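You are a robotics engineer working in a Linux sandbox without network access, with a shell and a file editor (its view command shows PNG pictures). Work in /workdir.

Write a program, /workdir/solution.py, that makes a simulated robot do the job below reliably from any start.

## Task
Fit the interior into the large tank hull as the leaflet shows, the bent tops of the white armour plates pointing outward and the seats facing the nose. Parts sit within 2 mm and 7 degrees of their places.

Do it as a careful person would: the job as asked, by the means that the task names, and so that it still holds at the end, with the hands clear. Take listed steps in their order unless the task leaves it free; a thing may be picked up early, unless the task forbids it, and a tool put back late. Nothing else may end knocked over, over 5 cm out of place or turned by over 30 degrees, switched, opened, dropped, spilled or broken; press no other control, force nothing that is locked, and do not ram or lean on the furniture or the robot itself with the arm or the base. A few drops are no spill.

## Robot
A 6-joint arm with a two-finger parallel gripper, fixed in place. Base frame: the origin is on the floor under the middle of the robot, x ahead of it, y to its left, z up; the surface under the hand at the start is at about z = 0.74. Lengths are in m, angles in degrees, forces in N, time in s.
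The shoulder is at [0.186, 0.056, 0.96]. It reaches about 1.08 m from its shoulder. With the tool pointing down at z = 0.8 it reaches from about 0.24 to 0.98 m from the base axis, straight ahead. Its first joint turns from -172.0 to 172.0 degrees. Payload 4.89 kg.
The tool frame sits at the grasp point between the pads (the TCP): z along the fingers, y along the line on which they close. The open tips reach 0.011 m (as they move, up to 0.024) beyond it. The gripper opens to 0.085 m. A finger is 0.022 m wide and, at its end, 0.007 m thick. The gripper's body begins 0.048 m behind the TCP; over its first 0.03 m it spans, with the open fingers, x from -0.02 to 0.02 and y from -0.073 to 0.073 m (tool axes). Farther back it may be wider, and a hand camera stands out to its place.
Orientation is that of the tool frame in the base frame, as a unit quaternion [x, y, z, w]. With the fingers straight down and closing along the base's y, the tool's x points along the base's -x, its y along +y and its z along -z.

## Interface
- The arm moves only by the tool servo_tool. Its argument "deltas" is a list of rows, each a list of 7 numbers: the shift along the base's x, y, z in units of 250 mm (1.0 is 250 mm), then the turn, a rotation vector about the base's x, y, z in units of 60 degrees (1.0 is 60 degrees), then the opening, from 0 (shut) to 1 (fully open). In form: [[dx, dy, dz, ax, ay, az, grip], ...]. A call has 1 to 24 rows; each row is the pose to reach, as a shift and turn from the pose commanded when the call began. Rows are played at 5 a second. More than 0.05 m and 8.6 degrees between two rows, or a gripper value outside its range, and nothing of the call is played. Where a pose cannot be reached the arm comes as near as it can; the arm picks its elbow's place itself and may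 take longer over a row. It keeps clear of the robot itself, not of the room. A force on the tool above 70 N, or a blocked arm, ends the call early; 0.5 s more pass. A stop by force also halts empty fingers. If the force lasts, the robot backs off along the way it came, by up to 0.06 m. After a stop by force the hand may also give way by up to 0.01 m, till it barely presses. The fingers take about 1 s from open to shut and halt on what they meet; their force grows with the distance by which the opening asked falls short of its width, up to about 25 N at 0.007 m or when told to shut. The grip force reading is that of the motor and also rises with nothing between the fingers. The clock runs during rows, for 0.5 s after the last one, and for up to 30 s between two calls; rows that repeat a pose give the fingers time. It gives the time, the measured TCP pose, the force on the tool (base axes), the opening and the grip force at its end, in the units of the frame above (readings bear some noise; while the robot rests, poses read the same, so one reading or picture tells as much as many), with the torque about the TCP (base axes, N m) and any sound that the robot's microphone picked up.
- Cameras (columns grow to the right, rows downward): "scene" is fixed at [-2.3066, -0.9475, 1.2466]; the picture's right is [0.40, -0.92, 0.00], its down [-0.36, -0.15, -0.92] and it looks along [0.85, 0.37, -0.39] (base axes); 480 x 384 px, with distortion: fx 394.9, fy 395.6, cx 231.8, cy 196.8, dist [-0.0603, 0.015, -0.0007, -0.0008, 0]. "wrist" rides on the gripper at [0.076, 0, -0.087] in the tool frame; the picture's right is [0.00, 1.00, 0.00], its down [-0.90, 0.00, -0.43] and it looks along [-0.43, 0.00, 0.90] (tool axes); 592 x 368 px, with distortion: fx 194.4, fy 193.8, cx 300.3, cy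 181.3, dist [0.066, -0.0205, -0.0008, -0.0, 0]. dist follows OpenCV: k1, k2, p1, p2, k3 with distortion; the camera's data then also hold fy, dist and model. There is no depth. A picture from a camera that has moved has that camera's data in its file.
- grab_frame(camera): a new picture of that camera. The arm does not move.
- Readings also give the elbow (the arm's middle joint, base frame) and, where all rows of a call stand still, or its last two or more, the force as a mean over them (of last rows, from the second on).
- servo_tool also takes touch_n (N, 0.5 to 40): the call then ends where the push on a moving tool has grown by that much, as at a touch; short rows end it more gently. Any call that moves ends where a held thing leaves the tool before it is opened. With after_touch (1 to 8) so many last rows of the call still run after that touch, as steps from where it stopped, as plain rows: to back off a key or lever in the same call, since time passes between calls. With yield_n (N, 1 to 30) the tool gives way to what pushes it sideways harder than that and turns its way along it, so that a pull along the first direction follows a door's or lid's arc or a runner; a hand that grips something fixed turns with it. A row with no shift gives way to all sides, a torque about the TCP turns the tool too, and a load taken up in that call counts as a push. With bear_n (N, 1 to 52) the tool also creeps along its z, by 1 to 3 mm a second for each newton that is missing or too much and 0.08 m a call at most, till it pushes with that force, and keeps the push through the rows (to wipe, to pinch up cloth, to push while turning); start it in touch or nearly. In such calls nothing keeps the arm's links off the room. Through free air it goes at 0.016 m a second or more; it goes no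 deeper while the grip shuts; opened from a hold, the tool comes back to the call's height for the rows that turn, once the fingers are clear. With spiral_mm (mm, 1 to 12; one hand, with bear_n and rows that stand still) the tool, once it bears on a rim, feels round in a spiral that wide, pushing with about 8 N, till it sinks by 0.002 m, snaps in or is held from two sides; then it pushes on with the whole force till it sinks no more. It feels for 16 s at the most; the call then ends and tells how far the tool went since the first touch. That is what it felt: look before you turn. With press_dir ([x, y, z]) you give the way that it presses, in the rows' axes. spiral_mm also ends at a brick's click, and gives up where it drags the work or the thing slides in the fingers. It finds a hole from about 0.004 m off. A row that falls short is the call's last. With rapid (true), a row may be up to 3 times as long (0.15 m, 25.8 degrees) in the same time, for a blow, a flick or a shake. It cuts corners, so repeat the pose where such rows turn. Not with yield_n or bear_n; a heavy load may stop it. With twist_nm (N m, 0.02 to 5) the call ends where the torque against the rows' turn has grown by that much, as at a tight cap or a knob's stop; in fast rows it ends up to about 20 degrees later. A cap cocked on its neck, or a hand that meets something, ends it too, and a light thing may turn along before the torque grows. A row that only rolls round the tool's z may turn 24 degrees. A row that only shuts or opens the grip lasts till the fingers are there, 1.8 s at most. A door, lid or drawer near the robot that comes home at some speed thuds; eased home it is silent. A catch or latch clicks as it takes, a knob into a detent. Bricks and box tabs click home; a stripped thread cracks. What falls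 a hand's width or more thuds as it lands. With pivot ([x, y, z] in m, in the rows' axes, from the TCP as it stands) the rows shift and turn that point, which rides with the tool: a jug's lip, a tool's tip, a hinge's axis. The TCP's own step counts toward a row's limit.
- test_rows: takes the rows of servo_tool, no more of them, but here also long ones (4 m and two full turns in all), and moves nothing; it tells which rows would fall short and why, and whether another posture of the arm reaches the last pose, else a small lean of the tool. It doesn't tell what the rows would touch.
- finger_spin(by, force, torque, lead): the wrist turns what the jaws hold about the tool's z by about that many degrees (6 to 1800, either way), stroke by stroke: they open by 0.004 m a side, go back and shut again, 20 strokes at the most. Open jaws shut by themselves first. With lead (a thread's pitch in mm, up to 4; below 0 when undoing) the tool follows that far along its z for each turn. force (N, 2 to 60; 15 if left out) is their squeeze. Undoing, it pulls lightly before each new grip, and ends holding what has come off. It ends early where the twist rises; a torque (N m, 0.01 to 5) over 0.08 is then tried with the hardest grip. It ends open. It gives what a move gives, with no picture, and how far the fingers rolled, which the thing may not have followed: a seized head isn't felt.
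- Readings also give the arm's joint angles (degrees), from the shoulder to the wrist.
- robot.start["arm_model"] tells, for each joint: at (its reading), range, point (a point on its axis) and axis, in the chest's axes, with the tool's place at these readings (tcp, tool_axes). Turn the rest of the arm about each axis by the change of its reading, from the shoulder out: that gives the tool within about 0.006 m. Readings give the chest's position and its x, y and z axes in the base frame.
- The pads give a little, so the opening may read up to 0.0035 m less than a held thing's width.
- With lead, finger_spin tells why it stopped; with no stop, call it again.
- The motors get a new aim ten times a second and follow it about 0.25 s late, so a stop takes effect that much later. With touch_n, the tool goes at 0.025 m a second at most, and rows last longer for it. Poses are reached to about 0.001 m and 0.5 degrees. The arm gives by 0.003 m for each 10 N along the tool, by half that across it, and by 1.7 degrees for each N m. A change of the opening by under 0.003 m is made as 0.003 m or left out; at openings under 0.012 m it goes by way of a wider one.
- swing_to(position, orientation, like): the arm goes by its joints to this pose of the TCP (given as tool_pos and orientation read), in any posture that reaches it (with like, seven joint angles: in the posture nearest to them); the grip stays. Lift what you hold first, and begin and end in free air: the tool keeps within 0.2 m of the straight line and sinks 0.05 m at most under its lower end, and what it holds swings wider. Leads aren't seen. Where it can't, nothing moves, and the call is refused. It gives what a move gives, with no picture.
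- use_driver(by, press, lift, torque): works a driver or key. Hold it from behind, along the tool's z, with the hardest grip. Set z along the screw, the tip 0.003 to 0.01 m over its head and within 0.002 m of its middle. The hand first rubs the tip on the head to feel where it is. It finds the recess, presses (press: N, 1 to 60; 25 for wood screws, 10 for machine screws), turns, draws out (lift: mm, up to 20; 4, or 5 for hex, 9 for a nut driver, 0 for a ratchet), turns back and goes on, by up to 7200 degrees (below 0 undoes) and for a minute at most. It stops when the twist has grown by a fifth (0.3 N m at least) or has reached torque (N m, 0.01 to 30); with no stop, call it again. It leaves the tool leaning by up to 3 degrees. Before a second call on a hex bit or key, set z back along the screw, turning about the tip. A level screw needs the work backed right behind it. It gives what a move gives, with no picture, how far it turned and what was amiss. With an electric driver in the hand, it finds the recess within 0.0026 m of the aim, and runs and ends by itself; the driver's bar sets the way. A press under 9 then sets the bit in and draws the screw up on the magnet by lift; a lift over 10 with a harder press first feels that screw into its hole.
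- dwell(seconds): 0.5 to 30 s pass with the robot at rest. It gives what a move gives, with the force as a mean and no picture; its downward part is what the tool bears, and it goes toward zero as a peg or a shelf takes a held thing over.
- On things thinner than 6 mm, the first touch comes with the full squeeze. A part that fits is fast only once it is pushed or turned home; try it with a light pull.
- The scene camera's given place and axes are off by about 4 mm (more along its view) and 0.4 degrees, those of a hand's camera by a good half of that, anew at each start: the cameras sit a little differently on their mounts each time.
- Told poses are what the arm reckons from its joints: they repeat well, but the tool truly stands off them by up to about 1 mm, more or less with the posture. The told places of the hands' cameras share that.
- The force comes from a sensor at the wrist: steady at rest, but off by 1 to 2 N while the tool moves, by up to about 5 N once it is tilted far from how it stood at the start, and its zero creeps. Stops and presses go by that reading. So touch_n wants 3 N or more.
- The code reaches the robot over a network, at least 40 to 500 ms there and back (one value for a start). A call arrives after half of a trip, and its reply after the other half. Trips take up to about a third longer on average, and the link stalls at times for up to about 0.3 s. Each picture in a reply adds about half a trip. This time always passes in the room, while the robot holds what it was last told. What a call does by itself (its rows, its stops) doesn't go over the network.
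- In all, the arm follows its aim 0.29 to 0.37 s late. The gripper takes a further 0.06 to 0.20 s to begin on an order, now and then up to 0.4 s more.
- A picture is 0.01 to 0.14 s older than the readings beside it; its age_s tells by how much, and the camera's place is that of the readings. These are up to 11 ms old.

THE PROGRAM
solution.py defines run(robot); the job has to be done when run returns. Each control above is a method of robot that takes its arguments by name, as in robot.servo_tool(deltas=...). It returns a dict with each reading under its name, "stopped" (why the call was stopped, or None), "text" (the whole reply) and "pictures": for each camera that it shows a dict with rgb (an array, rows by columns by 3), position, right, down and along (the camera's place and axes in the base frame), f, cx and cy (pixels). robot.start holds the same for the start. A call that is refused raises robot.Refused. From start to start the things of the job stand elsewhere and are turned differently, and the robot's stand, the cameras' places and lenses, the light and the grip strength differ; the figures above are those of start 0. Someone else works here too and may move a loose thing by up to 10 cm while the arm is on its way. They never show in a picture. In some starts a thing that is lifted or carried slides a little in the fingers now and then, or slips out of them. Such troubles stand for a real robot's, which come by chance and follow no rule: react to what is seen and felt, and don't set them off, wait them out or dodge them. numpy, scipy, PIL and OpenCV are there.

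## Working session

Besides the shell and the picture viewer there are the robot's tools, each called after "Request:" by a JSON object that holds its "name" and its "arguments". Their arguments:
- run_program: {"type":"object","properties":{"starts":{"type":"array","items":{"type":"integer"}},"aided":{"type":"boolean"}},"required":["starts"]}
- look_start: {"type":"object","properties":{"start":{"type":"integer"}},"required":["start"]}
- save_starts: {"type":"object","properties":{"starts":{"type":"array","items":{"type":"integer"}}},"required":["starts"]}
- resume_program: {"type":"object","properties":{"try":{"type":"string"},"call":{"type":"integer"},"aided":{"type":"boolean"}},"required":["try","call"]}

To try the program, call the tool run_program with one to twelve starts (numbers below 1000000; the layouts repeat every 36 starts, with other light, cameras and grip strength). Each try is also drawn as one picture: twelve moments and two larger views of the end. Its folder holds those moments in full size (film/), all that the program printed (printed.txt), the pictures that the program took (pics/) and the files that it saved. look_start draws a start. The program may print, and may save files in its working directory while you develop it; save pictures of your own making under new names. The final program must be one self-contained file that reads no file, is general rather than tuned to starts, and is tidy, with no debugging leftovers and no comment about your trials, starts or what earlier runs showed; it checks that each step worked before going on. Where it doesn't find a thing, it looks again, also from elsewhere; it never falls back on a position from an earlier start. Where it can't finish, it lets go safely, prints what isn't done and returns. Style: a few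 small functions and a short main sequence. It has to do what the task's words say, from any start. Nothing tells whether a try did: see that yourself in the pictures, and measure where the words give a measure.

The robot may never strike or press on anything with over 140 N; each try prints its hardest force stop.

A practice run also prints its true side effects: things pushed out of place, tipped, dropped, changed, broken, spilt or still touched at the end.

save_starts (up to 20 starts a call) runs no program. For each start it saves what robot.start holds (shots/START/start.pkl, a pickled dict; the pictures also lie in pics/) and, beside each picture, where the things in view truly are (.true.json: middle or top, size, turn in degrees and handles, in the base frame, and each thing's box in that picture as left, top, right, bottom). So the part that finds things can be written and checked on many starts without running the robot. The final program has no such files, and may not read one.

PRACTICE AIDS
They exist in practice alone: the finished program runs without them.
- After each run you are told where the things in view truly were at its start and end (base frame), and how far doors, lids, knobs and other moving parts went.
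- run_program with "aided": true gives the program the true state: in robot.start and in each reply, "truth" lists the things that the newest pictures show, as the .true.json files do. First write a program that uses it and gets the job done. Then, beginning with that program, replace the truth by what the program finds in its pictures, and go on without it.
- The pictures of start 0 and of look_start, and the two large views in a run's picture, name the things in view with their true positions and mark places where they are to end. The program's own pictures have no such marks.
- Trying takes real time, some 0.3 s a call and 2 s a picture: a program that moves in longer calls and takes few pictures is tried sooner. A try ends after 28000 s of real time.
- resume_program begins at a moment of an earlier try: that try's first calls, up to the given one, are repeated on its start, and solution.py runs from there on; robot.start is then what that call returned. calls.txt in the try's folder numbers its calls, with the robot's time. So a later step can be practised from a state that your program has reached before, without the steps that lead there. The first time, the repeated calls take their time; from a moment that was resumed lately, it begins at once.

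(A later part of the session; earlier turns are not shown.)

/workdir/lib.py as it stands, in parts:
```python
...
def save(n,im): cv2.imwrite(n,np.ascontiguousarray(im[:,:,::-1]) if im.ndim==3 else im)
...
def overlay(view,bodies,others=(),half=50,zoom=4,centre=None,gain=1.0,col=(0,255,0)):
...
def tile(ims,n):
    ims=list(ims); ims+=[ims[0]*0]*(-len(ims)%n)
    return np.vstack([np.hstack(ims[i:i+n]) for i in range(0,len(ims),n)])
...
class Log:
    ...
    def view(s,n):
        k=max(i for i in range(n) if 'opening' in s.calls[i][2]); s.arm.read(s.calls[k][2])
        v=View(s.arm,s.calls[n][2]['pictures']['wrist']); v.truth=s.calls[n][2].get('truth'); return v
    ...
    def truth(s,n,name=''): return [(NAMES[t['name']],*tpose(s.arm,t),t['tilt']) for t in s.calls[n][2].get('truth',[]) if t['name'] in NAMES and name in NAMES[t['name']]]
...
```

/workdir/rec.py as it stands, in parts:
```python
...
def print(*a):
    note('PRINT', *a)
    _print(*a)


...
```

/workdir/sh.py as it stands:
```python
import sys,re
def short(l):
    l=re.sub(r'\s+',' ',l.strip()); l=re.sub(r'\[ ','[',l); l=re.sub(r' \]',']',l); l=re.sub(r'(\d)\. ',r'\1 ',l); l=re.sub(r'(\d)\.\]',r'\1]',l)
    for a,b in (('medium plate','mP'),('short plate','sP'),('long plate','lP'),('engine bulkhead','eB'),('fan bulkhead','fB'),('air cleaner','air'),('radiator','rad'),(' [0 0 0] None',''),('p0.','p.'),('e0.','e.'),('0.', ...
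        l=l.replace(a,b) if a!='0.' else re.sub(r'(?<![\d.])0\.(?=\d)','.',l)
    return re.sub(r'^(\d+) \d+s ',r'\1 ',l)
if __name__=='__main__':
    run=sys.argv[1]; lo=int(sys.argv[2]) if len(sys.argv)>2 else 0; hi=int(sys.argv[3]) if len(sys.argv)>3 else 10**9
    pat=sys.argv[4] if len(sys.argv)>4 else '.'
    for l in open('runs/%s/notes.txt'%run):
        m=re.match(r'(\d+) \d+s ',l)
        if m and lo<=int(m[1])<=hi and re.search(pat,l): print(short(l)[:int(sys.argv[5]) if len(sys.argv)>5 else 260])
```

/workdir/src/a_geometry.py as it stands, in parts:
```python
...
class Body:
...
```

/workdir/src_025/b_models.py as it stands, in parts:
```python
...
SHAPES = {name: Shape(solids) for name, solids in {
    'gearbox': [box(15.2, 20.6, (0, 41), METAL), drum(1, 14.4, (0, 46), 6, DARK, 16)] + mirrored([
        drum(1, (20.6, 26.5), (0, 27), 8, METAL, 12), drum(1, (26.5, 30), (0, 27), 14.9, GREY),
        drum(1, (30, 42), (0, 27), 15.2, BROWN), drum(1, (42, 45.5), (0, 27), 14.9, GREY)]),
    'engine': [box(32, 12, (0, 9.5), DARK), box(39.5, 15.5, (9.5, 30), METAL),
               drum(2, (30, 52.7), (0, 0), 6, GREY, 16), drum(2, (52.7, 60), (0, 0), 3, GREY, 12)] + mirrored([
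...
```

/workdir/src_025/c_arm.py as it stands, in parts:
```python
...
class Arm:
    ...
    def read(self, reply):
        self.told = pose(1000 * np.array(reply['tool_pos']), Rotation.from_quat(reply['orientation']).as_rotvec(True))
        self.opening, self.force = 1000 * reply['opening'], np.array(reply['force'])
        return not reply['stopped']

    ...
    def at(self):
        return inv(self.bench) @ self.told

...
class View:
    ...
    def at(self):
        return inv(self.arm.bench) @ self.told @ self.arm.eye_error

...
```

Request:
{"name": "run_program", "arguments": {"starts": [123,259,260,261,263,270,271,272,273,274,275,279], "aided": true}}

```text
start 123: the program ran to its end; ended at 1454 s after 614 calls; force stops 0; side effects: none; picture: runs/026_start123/film.png
truly, at the start (base frame, m): model gearbox middle [0.472, -0.181, 0.774], turned 135.0 degrees; model engine middle [0.645, -0.148, 0.761], turned 130.0 degrees; round air cleaner middle [0.031, -0.69, 0.754], turned -167.0 degrees; fan bulkhead middle [0.566, -0.361, 0.775], turned -135.0 degrees; engine bulkhead middle [0.219, -0.707, 0.775], turned -135.0 degrees; floor locker middle [0.084, -0.874, 0.75], turned -53.0 degrees; crew seat middle [0.137, -0.711, 0.77], turned -90.0 degrees; medium inner armour plate middle [0.027, -0.565, 0.752], turned -123.0 degrees; floor locker middle [0.171, -0.878, 0.757], turned 59.0 degrees; crew seat middle [0.134, -0.632, 0.77], turned 155.0 degrees; long inner armour plate middle [0.243, -0.441, 0.776], turned -135.0 degrees
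truly, at the end (base frame, m): model gearbox middle [0.476, -0.415, 0.802], turned 45.0 degrees; model engine middle [0.416, -0.475, 0.806], turned 45.0 degrees; fan bulkhead middle [0.454, -0.437, 0.803], turned -135.0 degrees; engine bulkhead middle [0.38, -0.512, 0.803], turned 45.0 degrees; model radiator middle [0.447, -0.506, 0.804], turned 45.0 degrees; floor locker middle [0.326, -0.566, 0.786], turned -135.0 degrees; crew seat middle [0.274, -0.587, 0.798], turned -134.0 degrees; long inner armour plate middle [0.317, -0.5, 0.804], turned 45.0 degrees; medium inner armour plate middle [0.28, -0.538, 0.804], turned 45.0 degrees; model radiator middle [0.385, -0.444, 0.804], turned -135.0 degrees; floor locker middle [0.355, -0.535, 0.786], turned 45.0 degrees; crew seat middle [0.304, -0.617, 0.798], turned -135.0 degrees; long inner armour plate middle [0.391, -0.574, 0.804], turned -135.0 degrees; short inner armour plate middle [0.25, -0.568, 0.804], turned 45.0 degrees; large tank hull middle [0.375, -0.516, 0.783], turned -135.0 degrees; hull project board middle [0.343, -0.485, 0.75], turned -135.0 degrees
All parts are fitted.

start 259: the program ran to its end; ended at 1278 s after 559 calls; force stops 0; side effects: none; picture: runs/026_start259/film.png
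truly, at the start (base frame, m): model gearbox middle [0.561, -0.278, 0.774], turned -135.0 degrees; model engine middle [0.645, -0.255, 0.778], turned 78.0 degrees; round air cleaner middle [0.096, -0.764, 0.754], turned -170.0 degrees; fan bulkhead middle [0.636, -0.431, 0.775], turned -135.0 degrees; engine bulkhead middle [0.29, -0.778, 0.775], turned -135.0 degrees; model radiator middle [0.697, -0.365, 0.776], turned -135.0 degrees; floor locker middle [0.301, -0.853, 0.758], turned -162.0 degrees; crew seat middle [0.22, -0.981, 0.762], turned 55.0 degrees; long inner armour plate middle [0.467, -0.34, 0.776], turned 45.0 degrees; medium inner armour plate middle [0.153, -0.628, 0.754], turned 161.0 degrees; model radiator middle [0.735, -0.403, 0.776], turned -135.0 degrees; floor locker middle [0.189, -0.784, 0.758], turned -74.0 degrees; crew seat middle [0.24, -0.827, 0.77], turned 145.0 degrees; long inner armour plate middle [0.314, -0.512, 0.776], turned -135.0 degrees; medium inner armour plate middle [0.443, -0.314, 0.755], turned -137.0 degrees; short inner armour plate middle [0.392, -0.449, 0.755], turned 157.0 degrees
truly, at the end (base frame, m): model gearbox middle [0.547, -0.485, 0.802], turned -135.0 degrees; model engine middle [0.487, -0.546, 0.806], turned -135.0 degrees; round air cleaner middle [0.487, -0.546, 0.835], turned -78.0 degrees; fan bulkhead middle [0.525, -0.508, 0.803], turned -135.0 degrees; engine bulkhead middle [0.45, -0.583, 0.803], turned 45.0 degrees; model radiator middle [0.518, -0.577, 0.804], turned -135.0 degrees; floor locker middle [0.426, -0.607, 0.786], turned -135.0 degrees; crew seat middle [0.345, -0.658, 0.798], turned -135.0 degrees; long inner armour plate middle [0.387, -0.571, 0.804], turned 45.0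 degrees; medium inner armour plate middle [0.424, -0.683, 0.804], turned -135.0 degrees; short inner armour plate middle [0.32, -0.64, 0.804], turned 45.0 degrees; model radiator middle [0.456, -0.515, 0.804], turned -135.0 degrees; floor locker middle [0.396, -0.636, 0.786], turned 45.0 degrees; crew seat middle [0.374, -0.688, 0.798], turned -135.0 degrees; long inner armour plate middle [0.462, -0.645, 0.804], turned -135.0 degrees; medium inner armour plate middle [0.35, -0.608, 0.804], turned 45.0 degrees
the locker was not gripped well
All parts are fitted.

start 260: the program ran to its end; ended at 1580 s after 663 calls; force stops 0; side effects: none; picture: runs/026_start260/film.png
truly, at the start (base frame, m): model gearbox middle [0.549, -0.198, 0.774], turned 53.0 degrees; model engine middle [0.615, -0.283, 0.778], turned -135.0 degrees; round air cleaner middle [0.062, -0.722, 0.754], turned -41.0 degrees; fan bulkhead middle [0.601, -0.396, 0.775], turned -135.0 degrees; engine bulkhead middle [0.255, -0.742, 0.775], turned -135.0 degrees; model radiator middle [0.662, -0.33, 0.776], turned -135.0 degrees; floor locker middle [0.254, -0.877, 0.756], turned -135.0 degrees; crew seat middle [0.206, -0.8, 0.77], turned -140.0 degrees; long inner armour plate middle [0.432, -0.304, 0.776], turned 45.0 degrees; medium inner armour plate middle [0.144, -0.572, 0.758], turned -39.0 degrees; short inner armour plate middle [0.441, -0.223, 0.752], turned -9.0 degrees; model radiator middle [0.7, -0.368, 0.776], turned -135.0 degrees; floor locker middle [0.238, -0.777, 0.758], turned 43.0 degrees; crew seat middle [0.168, -0.93, 0.762], turned -39.0 degrees; long inner armour plate middle [0.278, -0.476, 0.776], turned -135.0 degrees; medium inner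 armour plate middle [0.349, -0.349, 0.754], turned 148.0 degrees
truly, at the end (base frame, m): model gearbox middle [0.511, -0.451, 0.802], turned 45.0 degrees; model engine middle [0.451, -0.511, 0.806], turned 45.0 degrees; fan bulkhead middle [0.49, -0.472, 0.803], turned -135.0 degrees; engine bulkhead middle [0.416, -0.547, 0.803], turned -135.0 degrees; model radiator middle [0.482, -0.542, 0.804], turned -135.0 degrees; floor locker middle [0.361, -0.602, 0.786], turned 45.0 degrees; crew seat middle [0.339, -0.653, 0.798], turned -135.0 degrees; long inner armour plate middle [0.351, -0.536, 0.804], turned 45.0 degrees; short inner armour plate middle [0.284, -0.605, 0.804], turned 45.0 degrees; model radiator middle [0.42, -0.48, 0.804], turned -135.0 degrees; floor locker middle [0.39, -0.572, 0.786], turned -135.0 degrees; crew seat middle [0.309, -0.624, 0.798], turned -135.0 degrees; long inner armour plate middle [0.426, -0.61, 0.804], turned -135.0 degrees; medium inner armour plate middle [0.314, -0.574, 0.804], turned 45.0 degrees; short inner armour plate middle [0.358, -0.678, 0.804], turned -135.0 degrees; large tank hull middle [0.41, -0.552, 0.783], turned -135.0 degrees
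the medium plate did not go into its place
All parts are fitted.

start 261: the program ran to its end; ended at 1610 s after 619 calls; force stops 0; side effects: none; picture: runs/026_start261/film.png
truly, at the start (base frame, m): model gearbox middle [0.596, -0.243, 0.774], turned -135.0 degrees; model engine middle [0.691, -0.241, 0.778], turned -31.0 degrees; engine bulkhead middle [0.325, -0.743, 0.775], turned -135.0 degrees; model radiator middle [0.732, -0.33, 0.776], turned -135.0 degrees; floor locker middle [0.266, -0.772, 0.758], turned -158.0 degrees; long inner armour plate middle [0.502, -0.305, 0.776], turned 45.0 degrees; medium inner armour plate middle [0.129, -0.699, 0.754], turned -134.0 degrees; short inner armour plate middle [0.577, -0.272, 0.754], turned -134.0 degrees; model radiator middle [0.771, -0.368, 0.776], turned -135.0 degrees; floor locker middle [0.336, -0.864, 0.756], turned -7.0 degrees; crew seat middle [0.227, -0.942, 0.762], turned -6.0 degrees; long inner armour plate middle [0.349, -0.476, 0.776], turned -135.0 degrees; medium inner armour plate middle [0.279, -0.534, 0.755], turned 42.0 degrees; short inner armour plate middle [0.325, -0.42, 0.753], turned -13.0 degrees; hull project board middle [0.449, -0.52, 0.75], turned -135.0 degrees; large tank hull middle [0.481, -0.552, 0.783], turned -135.0 degrees
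truly, at the end (base frame, m): model gearbox middle [0.583, -0.451, 0.802], turned -135.0 degrees; model engine middle [0.523, -0.51, 0.806], turned -135.0 degrees; round air cleaner middle [0.523, -0.51, 0.835], turned 44.0 degrees; fan bulkhead middle [0.561, -0.472, 0.803], turned -135.0 degrees; engine bulkhead middle [0.486, -0.547, 0.803], turned -135.0 degrees; model radiator middle [0.553, -0.541, 0.804], turned -135.0 degrees; floor locker middle [0.461, -0.571, 0.786], turned -135.0 degrees; crew seat middle [0.409, -0.652, 0.798], turned -135.0 degrees; long inner armour plate middle [0.423, -0.535, 0.804], turned 45.0 degrees; medium inner armour plate middle [0.386, -0.574, 0.804], turned 45.0 degrees; short inner armour plate middle [0.356, -0.604, 0.804], turned 45.0 degrees; model radiator middle [0.491, -0.479, 0.804], turned -135.0 degrees; floor locker middle [0.432, -0.6, 0.786], turned -135.0 degrees; crew seat middle [0.38, -0.622, 0.798], turned -135.0 degrees; long inner armour plate middle [0.497, -0.609, 0.804], turned -135.0 degrees; medium inner armour plate middle [0.459, -0.647, 0.804], turned -135.0 degrees
the seat is not where it was
All parts are fitted.

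start 263: the program ran to its end; ended at 1399 s after 575 calls; force stops 0; side effects: none; picture: runs/026_start263/film.png
truly, at the start (base frame, m): model gearbox middle [0.672, -0.182, 0.774], turned -86.0 degrees; model engine middle [0.686, -0.283, 0.778], turned -135.0 degrees; round air cleaner middle [0.081, -0.684, 0.754], turned 145.0 degrees; fan bulkhead middle [0.672, -0.396, 0.775], turned -135.0 degrees; engine bulkhead middle [0.325, -0.742, 0.775], turned -135.0 degrees; model radiator middle [0.733, -0.33, 0.776], turned -135.0 degrees; floor locker middle [0.325, -0.82, 0.758], turned 89.0 degrees; crew seat middle [0.202, -0.788, 0.77], turned 109.0 degrees; medium inner armour plate middle [0.132, -0.64, 0.754], turned 32.0 degrees; model radiator middle [0.771, -0.368, 0.776], turned -135.0 degrees; floor locker middle [0.165, -0.864, 0.75], turned 40.0 degrees; crew seat middle [0.252, -0.651, 0.77], turned -125.0 degrees; long inner armour plate middle [0.349, -0.476, 0.776], turned -135.0 degrees; medium inner armour plate middle [0.359, -0.388, 0.753], turned -123.0 degrees; short inner armour plate middle [0.326, -0.419, 0.753], turned 76.0 degrees
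truly, at the end (base frame, m): model gearbox middle [0.582, -0.451, 0.802], turned 45.0 degrees; model engine middle [0.522, -0.511, 0.806], turned 45.0 degrees; round air cleaner middle [0.522, -0.511, 0.835], turned 38.0 degrees; fan bulkhead middle [0.56, -0.473, 0.803], turned -135.0 degrees; engine bulkhead middle [0.485, -0.548, 0.803], turned -135.0 degrees; floor locker middle [0.461, -0.572, 0.786], turned -135.0 degrees; crew seat middle [0.38, -0.623, 0.798], turned -136.0 degrees; long inner armour plate middle [0.423, -0.537, 0.804], turned 45.0 degrees; medium inner armour plate middle [0.386, -0.574, 0.804], turned 45.0 degrees; short inner armour plate middle [0.355, -0.604, 0.804], turned 45.0 degrees; model radiator middle [0.491, -0.479, 0.804], turned 45.0 degrees; floor locker middle [0.432, -0.602, 0.786], turned -135.0 degrees; crew seat middle [0.41, -0.653, 0.798], turned -135.0 degrees; long inner armour plate middle [0.497, -0.61, 0.804], turned -135.0 degrees; short inner armour plate middle [0.429, -0.678, 0.804], turned -135.0 degrees; large tank hull middle [0.481, -0.552, 0.783], turned -135.0 degrees
All parts are fitted.

start 270: the program ran to its end; ended at 1329 s after 563 calls; force stops 0; side effects: none; picture: runs/026_start270/film.png
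truly, at the start (base frame, m): model gearbox middle [0.655, -0.214, 0.774], turned -33.0 degrees; model engine middle [0.721, -0.318, 0.778], turned -135.0 degrees; engine bulkhead middle [0.36, -0.778, 0.775], turned -135.0 degrees; model radiator middle [0.768, -0.365, 0.776], turned -135.0 degrees; floor locker middle [0.111, -0.826, 0.75], turned -122.0 degrees; crew seat middle [0.265, -0.883, 0.77], turned -45.0 degrees; long inner armour plate middle [0.538, -0.34, 0.776], turned 45.0 degrees; medium inner armour plate middle [0.297, -0.588, 0.765], turned 53.0 degrees; short inner armour plate middle [0.482, -0.326, 0.752], turned 163.0 degrees; model radiator middle [0.806, -0.403, 0.776], turned -135.0 degrees; floor locker middle [0.307, -0.93, 0.758], turned -48.0 degrees; crew seat middle [0.351, -0.844, 0.77], turned -146.0 degrees; long inner armour plate middle [0.384, -0.512, 0.776], turned -135.0 degrees; short inner armour plate middle [0.344, -0.59, 0.754], turned -55.0 degrees
truly, at the end (base frame, m): model gearbox middle [0.618, -0.485, 0.802], turned -135.0 degrees; model engine middle [0.558, -0.545, 0.806], turned 45.0 degrees; round air cleaner middle [0.558, -0.545, 0.835], turned -34.0 degrees; fan bulkhead middle [0.596, -0.507, 0.803], turned -135.0 degrees; engine bulkhead middle [0.521, -0.582, 0.803], turned -135.0 degrees; model radiator middle [0.589, -0.576, 0.804], turned -135.0 degrees; floor locker middle [0.468, -0.636, 0.786], turned -135.0 degrees; crew seat middle [0.416, -0.658, 0.798], turned -135.0 degrees; long inner armour plate middle [0.458, -0.571, 0.804], turned 45.0 degrees; medium inner armour plate middle [0.495, -0.683, 0.804], turned -135.0 degrees; short inner armour plate middle [0.392, -0.639, 0.804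], turned 45.0 degrees; model radiator middle [0.527, -0.514, 0.804], turned 45.0 degrees; floor locker middle [0.497, -0.606, 0.786], turned -135.0 degrees; crew seat middle [0.445, -0.688, 0.798], turned -135.0 degrees; long inner armour plate middle [0.533, -0.645, 0.804], turned -135.0 degrees; medium inner armour plate middle [0.421, -0.608, 0.804], turned 45.0 degrees
All parts are fitted.

start 271: the program ran to its end; ended at 1376 s after 616 calls; force stops 0; side effects: none; picture: runs/026_start271/film.png
truly, at the start (base frame, m): model gearbox middle [0.602, -0.112, 0.774], turned -16.0 degrees; model engine middle [0.667, -0.17, 0.778], turned -125.0 degrees; round air cleaner middle [0.146, -0.629, 0.754], turned -154.0 degrees; engine bulkhead middle [0.325, -0.672, 0.775], turned -135.0 degrees; floor locker middle [0.145, -0.74, 0.755], turned -171.0 degrees; medium inner armour plate middle [0.178, -0.5, 0.753], turned 137.0 degrees; floor locker middle [0.231, -0.673, 0.758], turned 42.0 degrees; crew seat middle [0.298, -0.711, 0.77], turned 150.0 degrees; long inner armour plate middle [0.349, -0.405, 0.776], turned -135.0 degrees
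truly, at the end (base frame, m): model gearbox middle [0.582, -0.379, 0.802], turned 45.0 degrees; model engine middle [0.522, -0.439, 0.806], turned 45.0 degrees; round air cleaner middle [0.522, -0.439, 0.835], turned 7.0 degrees; fan bulkhead middle [0.56, -0.401, 0.803], turned -135.0 degrees; engine bulkhead middle [0.485, -0.476, 0.803], turned 45.0 degrees; model radiator middle [0.553, -0.471, 0.804], turned -135.0 degrees; floor locker middle [0.431, -0.53, 0.786], turned 45.0 degrees; crew seat middle [0.38, -0.552, 0.798], turned -135.0 degrees; long inner armour plate middle [0.422, -0.464, 0.804], turned 45.0 degrees; short inner armour plate middle [0.355, -0.533, 0.804], turned 45.0 degrees; model radiator middle [0.491, -0.408, 0.804], turned 45.0 degrees; floor locker middle [0.461, -0.5, 0.786], turned 45.0 degrees; crew seat middle [0.41, -0.581, 0.798], turned -135.0 degrees; long inner armour plate middle [0.497, -0.539, 0.804], turned -135.0 degrees; medium inner armour plate middle [0.385, -0.502, 0.804], turned 45.0 degrees; large tank hull middle [0.481, -0.48, 0.783], turned -135.0 degrees
the engine bulkhead did not go into its place
All parts are fitted.

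start 272: the program ran to its end; ended at 1790 s after 669 calls; force stops 0; side effects: none; picture: runs/026_start272/film.png
truly, at the start (base frame, m): model gearbox middle [0.502, -0.253, 0.774], turned 48.0 degrees; model engine middle [0.61, -0.231, 0.778], turned 139.0 degrees; fan bulkhead middle [0.601, -0.396, 0.775], turned -135.0 degrees; engine bulkhead middle [0.254, -0.743, 0.775], turned -135.0 degrees; model radiator middle [0.662, -0.33, 0.776], turned -135.0 degrees; floor locker middle [0.169, -0.774, 0.758], turned -28.0 degrees; crew seat middle [0.049, -0.823, 0.762], turned 75.0 degrees; long inner armour plate middle [0.432, -0.305, 0.776], turned 45.0 degrees; medium inner armour plate middle [0.326, -0.366, 0.754], turned 8.0 degrees; short inner armour plate middle [0.246, -0.446, 0.746], turned 42.0 degrees; model radiator middle [0.7, -0.368, 0.776], turned -135.0 degrees; crew seat middle [0.132, -0.896, 0.762], turned -92.0 degrees; long inner armour plate middle [0.278, -0.476, 0.776], turned -135.0 degrees
truly, at the end (base frame, m): model gearbox middle [0.511, -0.451, 0.802], turned 45.0 degrees; model engine middle [0.451, -0.511, 0.806], turned -135.0 degrees; round air cleaner middle [0.452, -0.511, 0.835], turned -174.0 degrees; fan bulkhead middle [0.489, -0.473, 0.803], turned -135.0 degrees; engine bulkhead middle [0.415, -0.548, 0.803], turned 45.0 degrees; model radiator middle [0.482, -0.542, 0.804], turned -135.0 degrees; floor locker middle [0.39, -0.571, 0.786], turned 45.0 degrees; crew seat middle [0.309, -0.624, 0.798], turned -135.0 degrees; long inner armour plate middle [0.352, -0.536, 0.804], turned 45.0 degrees; medium inner armour plate middle [0.314, -0.574, 0.804], turned 45.0 degrees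; short inner armour plate middle [0.284, -0.604, 0.804], turned 45.0 degrees; model radiator middle [0.42, -0.48, 0.804], turned 45.0 degrees; floor locker middle [0.361, -0.602, 0.786], turned -135.0 degrees; crew seat middle [0.339, -0.653, 0.798], turned -135.0 degrees; long inner armour plate middle [0.426, -0.61, 0.804], turned -135.0 degrees; medium inner armour plate middle [0.389, -0.648, 0.804], turned -135.0 degrees
the engine is not where it was
the fingers met something at the medium plate
the fingers met something at the medium plate
the fingers met something at the medium plate
All parts are fitted.

start 273: the program ran to its end; ended at 3264 s after 1298 calls; force stops 0; side effects: tub medium on the floor; picture: runs/026_start273/film.png
truly, at the start (base frame, m): model gearbox middle [0.605, -0.257, 0.774], turned 124.0 degrees; model engine middle [0.71, -0.32, 0.778], turned 36.0 degrees; round air cleaner middle [0.205, -0.627, 0.754], turned -74.0 degrees; fan bulkhead middle [0.672, -0.467, 0.775], turned -135.0 degrees; engine bulkhead middle [0.325, -0.813, 0.775], turned -135.0 degrees; model radiator middle [0.732, -0.4, 0.776], turned -135.0 degrees; floor locker middle [0.175, -0.957, 0.75], turned 61.0 degrees; crew seat middle [0.125, -0.878, 0.753], turned 103.0 degrees; long inner armour plate middle [0.502, -0.375, 0.776], turned 45.0 degrees; medium inner armour plate middle [0.426, -0.414, 0.754], turned 145.0 degrees; short inner armour plate middle [0.607, -0.412, 0.754], turned -47.0 degrees; model radiator middle [0.771, -0.439, 0.776], turned -135.0 degrees; floor locker middle [0.285, -0.981, 0.757], turned -167.0 degrees; crew seat middle [0.257, -0.808, 0.77], turned -86.0 degrees; long inner armour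 plate middle [0.349, -0.547, 0.776], turned -135.0 degrees; medium inner armour plate middle [0.453, -0.362, 0.753], turned -101.0 degrees
truly, at the end (base frame, m): model gearbox middle [0.583, -0.521, 0.802], turned -135.0 degrees; model engine middle [0.523, -0.581, 0.806], turned -135.0 degrees; round air cleaner middle [0.523, -0.58, 0.835], turned -75.0 degrees; fan bulkhead middle [0.561, -0.543, 0.803], turned -135.0 degrees; engine bulkhead middle [0.486, -0.617, 0.803], turned 45.0 degrees; model radiator middle [0.554, -0.612, 0.804], turned 45.0 degrees; floor locker middle [0.432, -0.671, 0.786], turned -135.0 degrees; crew seat middle [0.38, -0.693, 0.798], turned -135.0 degrees; long inner armour plate middle [0.423, -0.605, 0.804], turned 45.0 degrees; medium inner armour plate middle [0.362, -0.161, 0.006], turned 93.0 degrees; short inner armour plate middle [0.607, -0.412, 0.754], turned -47.0 degrees; model radiator middle [0.492, -0.55, 0.804], turned 45.0 degrees; floor locker middle [0.461, -0.641, 0.786], turned -135.0 degrees; crew seat middle [0.41, -0.722, 0.798], turned -135.0 degrees; long inner armour plate middle [0.497, -0.68, 0.804], turned -135.0 degrees; large tank hull middle [0.481, -0.622, 0.783], turned -135.0 degrees
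the arm was stopped on its way
no medium plate was found
no medium plate was found
no medium plate was found
no medium plate was found
no medium plate was found
no medium plate was found
no medium plate was found
no medium plate was found
the medium plate could not be fitted
Not fitted: medium plate, short plate

start 274: the program ran to its end; ended at 1759 s after 723 calls; force stops 0; side effects: none; picture: runs/026_start274/film.png
truly, at the start (base frame, m): model gearbox middle [0.552, -0.306, 0.774], turned -123.0 degrees; model engine middle [0.65, -0.395, 0.778], turned -95.0 degrees; round air cleaner middle [0.04, -0.782, 0.754], turned 163.0 degrees; fan bulkhead middle [0.601, -0.538, 0.775], turned -135.0 degrees; engine bulkhead middle [0.254, -0.884, 0.775], turned -135.0 degrees; model radiator middle [0.662, -0.471, 0.776], turned -135.0 degrees; floor locker middle [0.252, -0.974, 0.758], turned -42.0 degrees; crew seat middle [0.163, -0.919, 0.77], turned -43.0 degrees; long inner armour plate middle [0.432, -0.446, 0.776], turned 45.0 degrees; medium inner armour plate middle [0.216, -0.61, 0.754], turned 59.0 degrees; short inner armour plate middle [0.496, -0.382, 0.754], turned -140.0 degrees; model radiator middle [0.7, -0.509, 0.776], turned -135.0 degrees; floor locker middle [0.181, -0.788, 0.758], turned 9.0 degrees; crew seat middle [0.056, -0.883, 0.77], turned -136.0 degrees; long inner armour plate middle [0.275, -0.614, 0.776], turned -135.0 degrees; medium inner armour plate middle [0.26, -0.661, 0.761], turned 39.0 degrees
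truly, at the end (base frame, m): model gearbox middle [0.511, -0.592, 0.802], turned 45.0 degrees; model engine middle [0.451, -0.652, 0.806], turned 45.0 degrees; round air cleaner middle [0.451, -0.652, 0.835], turned -5.0 degrees; fan bulkhead middle [0.491, -0.612, 0.803], turned 45.0 degrees; engine bulkhead middle [0.414, -0.689, 0.803], turned 45.0 degrees; model radiator middle [0.482, -0.683, 0.804], turned 45.0 degrees; floor locker middle [0.36, -0.742, 0.786], turned -135.0 degrees; crew seat middle [0.339, -0.794, 0.798], turned -135.0 degrees; long inner armour plate middle [0.352, -0.678, 0.804], turned 45.0 degrees; medium inner armour plate middle [0.388, -0.789, 0.804], turned -135.0 degrees; short inner armour plate middle [0.283, -0.745, 0.804], turned 45.0 degrees; model radiator middle [0.42, -0.621, 0.804], turned -135.0 degrees; floor locker middle [0.39, -0.713, 0.786], turned -135.0 degrees; crew seat middle [0.309, -0.764, 0.798], turned -135.0 degrees; long inner armour plate middle [0.426, -0.751, 0.804], turned -135.0 degrees; medium inner armour plate middle [0.314, -0.714, 0.804], turned 45.0 degrees
the fingers met something at the medium plate
the fingers met something at the medium plate
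the fingers met something at the medium plate
All parts are fitted.

start 275: the program ran to its end; ended at 1704 s after 714 calls; force stops 0; side effects: none; picture: runs/026_start275/film.png
truly, at the start (base frame, m): model gearbox middle [0.586, -0.104, 0.774], turned 47.0 degrees; model engine middle [0.615, -0.212, 0.778], turned -135.0 degrees; fan bulkhead middle [0.601, -0.325, 0.775], turned -135.0 degrees; engine bulkhead middle [0.255, -0.672, 0.775], turned -135.0 degrees; model radiator middle [0.662, -0.259, 0.776], turned -135.0 degrees; floor locker middle [0.098, -0.75, 0.756], turned -26.0 degrees; crew seat middle [0.179, -0.595, 0.77], turned -90.0 degrees; long inner armour plate middle [0.432, -0.234, 0.776], turned 45.0 degrees; medium inner armour plate middle [0.209, -0.384, 0.752], turned 169.0 degrees; short inner armour plate middle [0.348, -0.27, 0.754], turned 120.0 degrees; model radiator middle [0.7, -0.297, 0.776], turned -135.0 degrees; floor locker middle [0.182, -0.848, 0.754], turned -156.0 degrees; crew seat middle [0.309, -0.759, 0.762], turned -24.0 degrees; long inner armour plate middle [0.278, -0.405, 0.776], turned -135.0 degrees; medium inner armour plate middle [0.412, -0.217, 0.754], turned 129.0 degrees; short inner armour plate middle [0.171, -0.45, 0.746], turned 33.0 degrees
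truly, at the end (base frame, m): model gearbox middle [0.511, -0.38, 0.802], turned 45.0 degrees; model engine middle [0.451, -0.439, 0.806], turned 45.0 degrees; round air cleaner middle [0.451, -0.439, 0.835], turned -26.0 degrees; fan bulkhead middle [0.489, -0.401, 0.803], turned -135.0 degrees; engine bulkhead middle [0.414, -0.476, 0.803], turned 45.0 degrees; model radiator middle [0.482, -0.47, 0.804], turned 45.0 degrees; floor locker middle [0.39, -0.5, 0.786], turned -135.0 degrees; crew seat middle [0.339, -0.582, 0.798], turned -135.0 degrees; long inner armour plate middle [0.352, -0.466, 0.804], turned 45.0 degrees; medium inner armour plate middle [0.315, -0.503, 0.804], turned 45.0 degrees; short inner armour plate middle [0.285, -0.534, 0.804], turned 45.0 degrees; model radiator middle [0.42, -0.409, 0.804], turned 45.0 degrees; floor locker middle [0.36, -0.53, 0.786], turned 45.0 degrees; crew seat middle [0.309, -0.552, 0.798], turned -135.0 degrees; long inner armour plate middle [0.426, -0.539, 0.804], turned -135.0 degrees; short inner armour plate middle [0.358, -0.607, 0.804], turned -135.0 degrees
the radiator could not be lifted
the short plate did not go into its place
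the arm was stopped on its way
All parts are fitted.

start 279: the program ran to its end; ended at 1623 s after 641 calls; force stops 0; side effects: none; picture: runs/026_start279/film.png
truly, at the start (base frame, m): model gearbox middle [0.534, -0.307, 0.774], turned -143.0 degrees; model engine middle [0.686, -0.354, 0.778], turned -135.0 degrees; round air cleaner middle [0.18, -0.693, 0.754], turned 82.0 degrees; fan bulkhead middle [0.672, -0.467, 0.775], turned -135.0 degrees; engine bulkhead middle [0.325, -0.813, 0.775], turned -135.0 degrees; model radiator middle [0.733, -0.4, 0.776], turned -135.0 degrees; long inner armour plate middle [0.502, -0.375, 0.776], turned 45.0 degrees; short inner armour plate middle [0.21, -0.607, 0.753], turned -155.0 degrees; model radiator middle [0.771, -0.438, 0.776], turned -135.0 degrees; floor locker middle [0.208, -0.774, 0.758], turned 37.0 degrees; long inner armour plate middle [0.349, -0.547, 0.776], turned -135.0 degrees; medium inner armour plate middle [0.595, -0.238, 0.754], turned 175.0 degrees; short inner armour plate middle [0.45, -0.384, 0.754], turned 79.0 degrees; large tank hull middle [0.481, -0.622, 0.783], turned -135.0 degrees; hull project board middle [0.449, -0.59, 0.75], turned -135.0 degrees
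truly, at the end (base frame, m): model gearbox middle [0.583, -0.52, 0.802], turned -135.0 degrees; model engine middle [0.522, -0.58, 0.806], turned 45.0 degrees; round air cleaner middle [0.522, -0.58, 0.835], turned 148.0 degrees; fan bulkhead middle [0.56, -0.543, 0.803], turned -135.0 degrees; engine bulkhead middle [0.485, -0.617, 0.803], turned -135.0 degrees; model radiator middle [0.553, -0.612, 0.804], turned -135.0 degrees; floor locker middle [0.432, -0.671, 0.786], turned 45.0 degrees; crew seat middle [0.41, -0.723, 0.798], turned -135.0 degrees; long inner armour plate middle [0.423, -0.605, 0.804], turned 45.0 degrees; model radiator middle [0.491, -0.55, 0.804], turned -135.0 degrees; floor locker middle [0.461, -0.642, 0.786], turned 45.0 degrees; crew seat middle [0.38, -0.693, 0.798], turned -135.0 degrees; long inner armour plate middle [0.497, -0.68, 0.804], turned -135.0 degrees; medium inner armour plate middle [0.385, -0.643, 0.804], turned 45.0 degrees; short inner armour plate middle [0.356, -0.675, 0.804], turned 45.0 degrees; large tank hull middle [0.481, -0.621, 0.783], turned -135.0 degrees
All parts are fitted.
```

```bash
cd /workdir; python3 ev.py 026; python3 sh.py 026_start273 0 900 'check|again|nearby|before|plan|pinched|PRINT|STOP|lifted' 260 | grep -B4 -A3 -m1 STOPPED; cat > t.py <<'E'
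from lib import *
L=Log('026_start273'); n=[i for i,c in enumerate(L.calls) if 'left the tool' in (c[2].get('stopped') or '')][0]
for k in range(n-2,n+1):
    L.arm.read(L.calls[k][2]); a=L.arm.at; print(k,a[:3,3],a[:3,2],a[:3,1],len(L.calls[k][1]['deltas']),L.calls[k][2]['stopped'])
L.arm.read(L.calls[n-1][2]); print((np.array(L.calls[n][1]['deltas'])[:,:3]*250@L.arm.bench[:3,:3]+L.arm.at[:3,3]).round())
E
python3 t.py
```

```text
026_start123 
026_start259 
026_start260 eng[-1.8, 0.7, 0.6] t5 y0
026_start261 
026_start263 
026_start270 
026_start271 
026_start272 
026_start273 gea:NO | eng:NO | air:NO | rad:NO | rad:NO | loc:NO | loc:NO | sea:NO | sea:NO | eng:NO | fan:NO | lon:NO | med:NO | sho:NO | lon:NO | med:NO | sho:NO
026_start274 gea:NO | eng:NO | air:NO | rad:NO | rad:NO | loc:NO | loc:NO | sea:NO | sea:NO | eng:NO | fan:NO | lon:NO | med:NO | sho:NO | lon:NO | med:NO | sho:NO
026_start275 
026_start279 
438 check <mP [-108 -186 6.4] t89 p.76 e.88> -> <mP [-107.9 -185.9 6.4] t89 p.78 e.83> <mP [-107.9 -185.9 6.4] t90 p.78 e.86>
438 plan <mP [-107.9 -185.9 6.4] t90 p.78 e.86> [-80,-180 d0 w56 L23 h100 c6.1] [-469,-130 d0 w56 L22 h-135 c5.3] [-469,-130 d0 w40 L56 h135 c3.6] [40,-153 d10 w40 L34 h90 c4.3] [40,-153 d10 w13 L0 h180 c1.7] [83,46 d8 w13 L0 h180 c1.7] n125 [0 0 2] None
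441 before <mP [-107.9 -185.9 6.4] t90 p.78 e.86> <mP [-107.8 -185.9 6.5] t88 p.80 e.84> <mP [-107.7 -185.9 6.4] t88 p.84 e.88>
445 lifted True 56 56.10 [-.1 -.8 -.8]
446 STOPPED stopped in row 7: the held thing left the tool; the commanded pose is now the measured one ['heard: thud, thud']
447 STOPPED None ['heard: thud']
448 PRINT the arm was stopped on its way
452 check <mP [-160.6 -182.9 62.7] t92 p.78 e.86> -> <mP [-161.1 -183.1 61.6] t95 p-.64 e.34> <mP [-173.6 -211.6 3.4] t99 p.41 e.86>
444 [-109.45 -168.29   24.46] [-0.09  0.38 -0.92] [ 0.98  0.17 -0.03] 1 None
445 [-109.59 -168.58   43.06] [-0.1   0.37 -0.92] [ 0.98  0.17 -0.03] 4 None
446 [-171.74 -166.9    93.66] [-0.13  0.27 -0.95] [0.84 0.55 0.04] 22 stopped in row 7: the held thing left the tool; the commanded pose is now the measured one
[[-110. -169.   56.]
 [-110. -169.   83.]
 [-110. -169.   94.]
 [-120. -168.   94.]
 [-141. -168.   94.]
 [-162. -168.   94.]
 [-183. -167.   94.]
 [-204. -167.   94.]
 [-225. -167.   93.]
 [-245. -166.   93.]
 [-266. -166.   93.]
 [-287. -166.   93.]
 [-308. -165.   93.]
 [-329. -165.   93.]
 [-350. -165.   93.]
 [-371. -164.   93.]
 [-392. -164.   93.]
 [-413. -164.   93.]
 [-433. -163.   93.]
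 [-454. -163.   93.]
 [-463. -163.   93.]
 [-463. -163.   88.]]
```

```bash
cd /workdir && for r in 272 274; do python3 sh.py 026_start$r 0 900 'before|plan|pinched|PRINT|reached' 170 | grep -B3 'met something' | cut -c1-170; echo; done; python3 sh.py 026_start259 0 900 'before|plan|pinched|PRINT|reached' 170 | grep -B4 'not gripped'; python3 sh.py 026_start275 0 900 'before|plan|pinched|PRINT|reached|lifted' 170 | grep -B4 -A2 'not be lifted'
```

```text
492 plan <mP [-72.1 -190.7 6.2] t89 p.77 e.74> [-88,-212 d0 w40 L44 h-128 c10.1] [-245,25 d10 w40 L45 h180 c5.7] [-245,25 d10 w13 L0 h-90 c1.7] [83,-46 d8 w13 L0 h-0 c1.7
494 before <mP [-72.1 -190.7 6.2] t89 p.77 e.74> <mP [-72.1 -190.7 6] t89 p.79 e.77> <mP [-72 -190.6 6] t89 p.81 e.87>
495 reached [-.8 -.5 43.4] [1.6 3.3 3.1]
497 PRINT the fingers met something at the mP
505 plan <mP [-72 -191 6.1] t89 p.77 e.76> [-88,-213 d0 w40 L44 h-126 c6.0] [-245,25 d10 w40 L45 h180 c7.2] [-245,25 d10 w13 L0 h-90 c1.7] [83,-46 d8 w13 L0 h-0 c1.7] n9 
507 before <mP [-72 -191 6.1] t89 p.77 e.76> <mP [-72 -191 6.1] t89 p.78 e.75> <mP [-72.1 -190.9 6.2] t89 p.81 e.74>
508 reached [-.1 -.4 45.6] [.3 3.6 5.3]
510 PRINT the fingers met something at the mP
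518 plan <mP [-72.3 -190.7 6] t89 p.77 e.75> [-89,-213 d0 w40 L44 h-127 c8.7] [-245,25 d10 w40 L45 h180 c10.0] [-245,25 d10 w13 L0 h-90 c1.7] [83,-46 d8 w13 L0 h-0 c1.7] 
520 before <mP [-72.3 -190.7 6] t89 p.77 e.75> <mP [-72.4 -190.7 6.1] t89 p.77 e.72> <mP [-72.4 -190.7 6.1] t89 p.82 e.67>
521 reached [-.4 .1 43.9] [1.2 2.7 3.6]
523 PRINT the fingers met something at the mP

413 plan <mP [78.2 -195.1 6.1] t89 p.73 e.79> [85,-222 d0 w40 L44 h-75 c10.0] [40,-153 d10 w40 L45 h-90 c7.1] [40,-153 d10 w13 L0 h-0 c1.7] [83,46 d8 w13 L0 h180 c1.7] n4
415 before <mP [78.2 -195.1 6.1] t89 p.73 e.79> <mP [78.2 -195.1 6.2] t89 p.77 e.78> <mP [78.2 -195.1 6.2] t89 p.85 e.77>
416 reached [-.9 .3 7.8] [-.5 -.4 -2.4]
418 PRINT the fingers met something at the mP
422 plan <mP [78.1 -195.3 6.7] t89 p.77 e.81> [84,-222 d0 w40 L44 h-77 c7.9] [-245,25 d10 w40 L45 h180 c7.1] [-245,25 d10 w13 L0 h-90 c1.7] [83,46 d8 w13 L0 h180 c1.7] n4
424 before <mP [78.1 -195.3 6.7] t89 p.77 e.81> <mP [78.3 -195.2 6.7] t89 p.81 e.79> <mP [78.3 -195.1 6.7] t89 p.87 e.77>
425 reached [-.7 -.7 6.4] [-.9 -1.5 -2.1]
427 PRINT the fingers met something at the mP
431 plan <mP [78.1 -195.5 6.7] t89 p.68 e.84> [84,-222 d0 w40 L44 h-76 c7.9] [-40,-153 d10 w40 L45 h-90 c7.6] [-40,-153 d10 w13 L0 h-0 c1.7] [83,46 d8 w13 L0 h180 c1.7] n
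433 before <mP [78.1 -195.5 6.7] t89 p.68 e.84> <mP [78.2 -195.3 6.6] t89 p.74 e.86> <mP [78.2 -195.2 6.6] t89 p.84 e.92>
434 reached [-.7 0 25.2] [.4 -1 -2.3]
436 PRINT the fingers met something at the mP

175 plan <locker [321.3 -42.1 10.7] t0 p.90 e.92> [321,-42 d0 w22 L0 h151 c1.8] [70,0 d5 w22 L0 h90 c2.0] n2 [0 0 2] None
177 before <locker [321.3 -42.1 10.7] t0 p.90 e.92> <locker [321.2 -42.1 10.7] t0 p.92 e.89> <locker [321.1 -42.1 10.6] t1 p.96 e.89>
178 reached [.5 .1 .5] [-1.1 0 -.4]
180 pinched 22 19.20
182 PRINT the locker was not gripped well
111 plan <rad [-335.2 21.3 27.7] t0 p.77 e.85S> [-335,21 d0 w10 L0 h0 c1.8] [-58,44 d7 w10 L0 h180 c1.8] n2 [0 0 2] None
114 before <rad [-335.2 21.3 27.7] t0 p.77 e.85S> <rad [-335.2 21.5 27.7] t0 p.81 e.79S> <rad [-335.1 21.6 27.7] t0 p.91 e.75>
115 reached [1 .3 .4] [1 -.6 .8]
118 lifted False 10 5.60 [0 -.4 0]
120 PRINT the rad could not be lifted
124 plan <rad [-334.7 21.2 27.7] t0 p.83 e.87S> [-334,21 d0 w10 L11 h-180 c2.1] [-58,44 d7 w10 L11 h0 c2.4] n2 [0 0 2] None
127 before <rad [-334.7 21.2 27.7] t0 p.83 e.87S> <rad [-334.7 21.2 27.8] t0 p.86 e.74S> <rad [-334.8 21.1 27.8] t0 p1.00 e.53>
```

```bash
cd /workdir && for r in 260 271 275; do python3 sh.py 026_start$r 0 900 'hand|plan|PRINT|hover|landed|pushed|check' 170 | grep -B8 -A2 'did not go' | cut -c1-170; echo; done
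```

```text
341 landed [1.1 1.1] [1.2 1.8 20.6] [-.9 -.8 .7]
343 landed [-1.1 -1.1] [-.8 -1.2 20.5] [-.7 -1.7 .4]
345 landed [1.1 -1.1] [.1 -.8 20.5] [-1.4 -1.3 -.1]
347 landed [-1.1 1.1] [-.5 .9 20.5] [-1 -.7 .4]
349 landed [2.2 0] [1.8 .6 20.6] [-.8 -1.1 -.4]
351 landed [-2.2 -0] [-1.7 -.4 20.4] [-1 -1.9 -.1]
353 landed [0 2.2] [-.2 2.4 20.5] [-.5 -1.6 -.2]
355 landed [-0 -2.2] [.1 -1.8 20.9] [-.6 -1 .4]
361 PRINT the mP did not go into its place
365 check <mP [202.9 -175.2 9.5] t73 p.59 e.89> -> <mP [202.2 -175.3 8.9] t71 p.33 e.42> <mP [200 -178.7 6] t79 p.56 e.92>
365 plan <mP [200 -178.7 6] t79 p.56 e.92> [227,-174 d0 w40 L46 h-0 c5.5] [245,25 d10 w40 L34 h-0 c5.7] [245,25 d10 w13 L0 h-90 c1.7] [83,46 d8 w13 L0 h180 c1.7] n39 [0 0

271 landed [1.1 1.1] [.5 1.5 13.3] [.4 -.6 -.2]
273 landed [-1.1 -1.1] [-.2 -.7 14.7] [1.7 -2.9 0]
275 landed [1.1 -1.1] [1.1 -.8 14.5] [2.1 -3.3 .4]
277 landed [-1.1 1.1] [-.9 -.7 13.8] [.2 -1 .2]
279 landed [2.2 0] [1.7 .6 14] [.8 -1.2 .2]
281 landed [-2.2 -0] [-1.6 -.3 13.8] [.2 -1.1 .4]
283 landed [0 2.2] [-.3 2.2 13.2] [0 -.6 0]
285 landed [-0 -2.2] [.1 -.9 14.6] [2.3 -2.9 -1.2]
291 PRINT the eB did not go into its place
295 check <eB [245.7 25.6 42.3] t0 p.57 e.93S> -> <eB [246 27.5 40.4] t5 p.40 e.47> <eB [245.3 28.2 31.5] t5 p.65 e.94>
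295 plan <eB [245.3 28.2 31.5] t5 p.65 e.94> [245,30 d0 w4 L6 h-90 c2.1] [-6,0 d8 w4 L11 h90 c2.4] n2 [0 0 2] None

476 landed [1.1 1.1] [1 .9 10.2] [.2 -1.6 .5]
478 landed [-1.1 -1.1] [-.7 -.2 10.4] [0 -1.4 .1]
480 landed [1.1 -1.1] [1.2 -.9 10.5] [1.1 -1.7 -.3]
482 landed [-1.1 1.1] [-1.6 .7 10] [.8 -.8 -.6]
484 landed [2.2 0] [1.9 -.4 10.5] [.2 -1 -.6]
486 landed [-2.2 -0] [-1.6 .5 10] [-.2 -.8 -.2]
488 landed [0 2.2] [-.3 1.7 10.7] [0 -1.1 -.2]
490 landed [-0 -2.2] [.3 -.9 10.7] [.7 -1.9 -.6]
497 PRINT the sP did not go into its place
501 check <sP [118.3 -159.6 30.3] t5 p.57 e.89> -> <sP [114.8 -160.3 27.2] t7 p.52 e.91S> <sP [114.8 -160.3 27.2] t7 p.52 e.91S>
501 plan <sP [114.8 -160.3 27.2] t7 p.52 e.91S> [114,-152 d0 w13 L13 h-1 c2.0] [126,46 d8 w13 L11 h180 c2.4] n2 [0 0 2] None
```

```bash
cd /workdir && python3 sh.py 026_start260 315 341 . 200;echo; python3 sh.py 026_start271 248 271 . 200; echo; python3 sh.py 026_start275 452 476 . 200; cat > t.py <<'E'
from lib import *
ims=[]
for run,n in (('026_start260',326),('026_start271',256),('026_start275',461)):
    L=Log(run); k=[x for x in L.notes if x[1]=='in hand' and x[0]>=n-8][0]; print(run,k[0]); v=L.view(k[0])
    bs=[Body(SHAPES[nm],at) for nm,at in k[2]]
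    ims+=[overlay(v,[bs[0]],half=55,zoom=4),overlay(v,[bs[1]],half=55,zoom=4,centre=bs[0].middle)]
    print([t for t in L.truth(k[0]) if t[1][2]>70],bs[0].middle,bs[1].middle)
save('v/a.png',tile([ims[i] for i in (0,2,4,1,3,5)],3))
E
python3 t.py
```

```text
318 check <mP [202.6 -173.9 9.7] t74 p.81 e.85> -> <mP [203.4 -174.1 9.6] t72 p.61 e.84> <mP [203.8 -174.3 10.4] t74 p.59 e.89>
318 plan <mP [203.8 -174.3 10.4] t74 p.59 e.89> [231,-172 d0 w40 L52 h-3 c4.6] [40,-153 d10 w40 L23 h-90 c4.3] [40,-153 d10 w13 L0 h180 c1.7] [83,46 d8 w13 L0 h180 c1.7] n58 [0 0 2] None
320 before <mP [203.8 -174.3 10.4] t74 p.59 e.89> <mP [203.4 -174.2 10] t73 p.62 e.88> <mP [203.4 -174.3 10] t73 p.60 e.87>
321 reached [-1.4 -.3 -.6] [1.3 -2.9 1.9]
324 lifted True 40 40.00 [1 -3.7 1.5]
326 in hand <mP [39.5 -149.1 98.4] t0 p.31 e.52> <mP [39.6 -149.2 97.8] t1 p.35 e.84> [.6 0 .7] -1.39 40.00
327 hover [.2 1.1 8]
329 landed [0 0] [-.2 -.8 20.7] [-1.1 -1.1 .6]
331 landed [1.1 0] [.9 .3 20.5] [-.9 -.9 .8]
333 landed [-1.1 -0] [-.5 -0 20.4] [-.9 -1 -.6]
335 landed [0 1.1] [-.4 .7 20.7] [-.4 -1.2 -.1]
337 landed [-0 -1.1] [.4 -.5 20.6] [-1 -1.5 .1]
339 landed [0 0] [-.2 -.8 20.6] [-1.4 -.3 .2]
341 landed [1.1 1.1] [1.2 1.8 20.6] [-.9 -.8 .7]

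249 before <eB [244.7 25.3 26.6] t0 p.57 e.93S> <eB [244.7 25.3 26.7] t0 p.61 e.95S> <eB [244.7 25.3 26.7] t0 p.54 e1.00>
250 reached [0 -1.2 -.5] [.3 1 .3]
253 lifted True 4 4.10 [-.1 1.1 -.6]
256 in hand <eB [-5.9 -.6 125.5] t0 p.38 e.92> <eB [-5.9 -.5 117.5] t0 p.41 e.95> [-1.8 0 7.9] -.66 4.10
257 hover [.3 .5 1.9]
259 landed [0 0] [-.5 .2 14.1] [.5 -.6 .5]
261 landed [1.1 0] [1.5 0 13.9] [.8 -1.3 -.1]
263 landed [-1.1 -0] [-.9 -0 13.9] [.2 -1.3 .9]
265 landed [0 1.1] [-.3 0 13.9] [.1 -.9 .1]
267 landed [-0 -1.1] [-.1 -0 14.4] [.7 -.6 .3]
269 landed [0 0] [-.2 -.2 13.9] [.7 -.9 .2]
271 landed [1.1 1.1] [.5 1.5 13.3] [.4 -.6 -.2]

452 check <sP [115 -157.4 28] t0 p.87 e.80> -> <sP [116.8 -159.1 28.2] t4 p.52 e.56S> <sP [117.1 -159.5 27.6] t4 p.57 e.89>
452 plan <sP [117.1 -159.5 27.6] t4 p.57 e.89> [116,-153 d0 w13 L12 h-179 c1.7] [126,46 d8 w13 L11 h0 c1.8] n2 [0 0 2] None
454 before <sP [117.1 -159.5 27.6] t4 p.57 e.89> <sP [117.1 -159.4 27.5] t5 p.56 e.88S> <sP [117.2 -159.4 27.5] t5 p.81 e.81>
455 reached [-.1 -.2 -.2] [-1 -.6 1]
458 lifted True 12.80 12.80 [-.7 -.4 -.8]
461 in hand <sP [126.3 49.8 126.2] t0 p.17 e.77> <sP [127.4 49.8 122.7] t2 p.51 e.90> [.4 0 3.7] 2.05 12.80
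462 hover [.1 -.1 .4]
464 landed [0 0] [.1 -0 10.2] [.7 -1.4 .4]
466 landed [1.1 0] [1 -.1 10.4] [.1 -1.3 .4]
468 landed [-1.1 -0] [-1.1 0 10.5] [-.1 -1.5 .5]
470 landed [0 1.1] [-.3 1.2 10.4] [-.1 -.7 -.1]
472 landed [-0 -1.1] [.6 -.3 10.3] [.4 -1.6 -.1]
474 landed [0 0] [-.4 -.5 10.3] [.4 -1.1 .3]
476 landed [1.1 1.1] [1 .9 10.2] [.2 -1.6 .5]
026_start260 326
[('medium plate', array([  39.55, -149.53,   99.16]), 1.0, 0)] [  39.48 -149.14   98.4 ] [  39.6  -149.24   97.77]
026_start271 256
[('air cleaner', array([-57.93,   0.59,  87.71]), 141.0, 0), ('engine bulkhead', array([ -5.6 ,  -2.23, 116.71]), -180.0, 5)] [ -5.89  -0.6  125.5 ] [ -5.88  -0.51 117.46]
026_start275 461
[('short plate', array([127.91,  50.19, 124.75]), 0.0, 3)] [126.34  49.77 126.24] [127.35  49.81 122.75]
```

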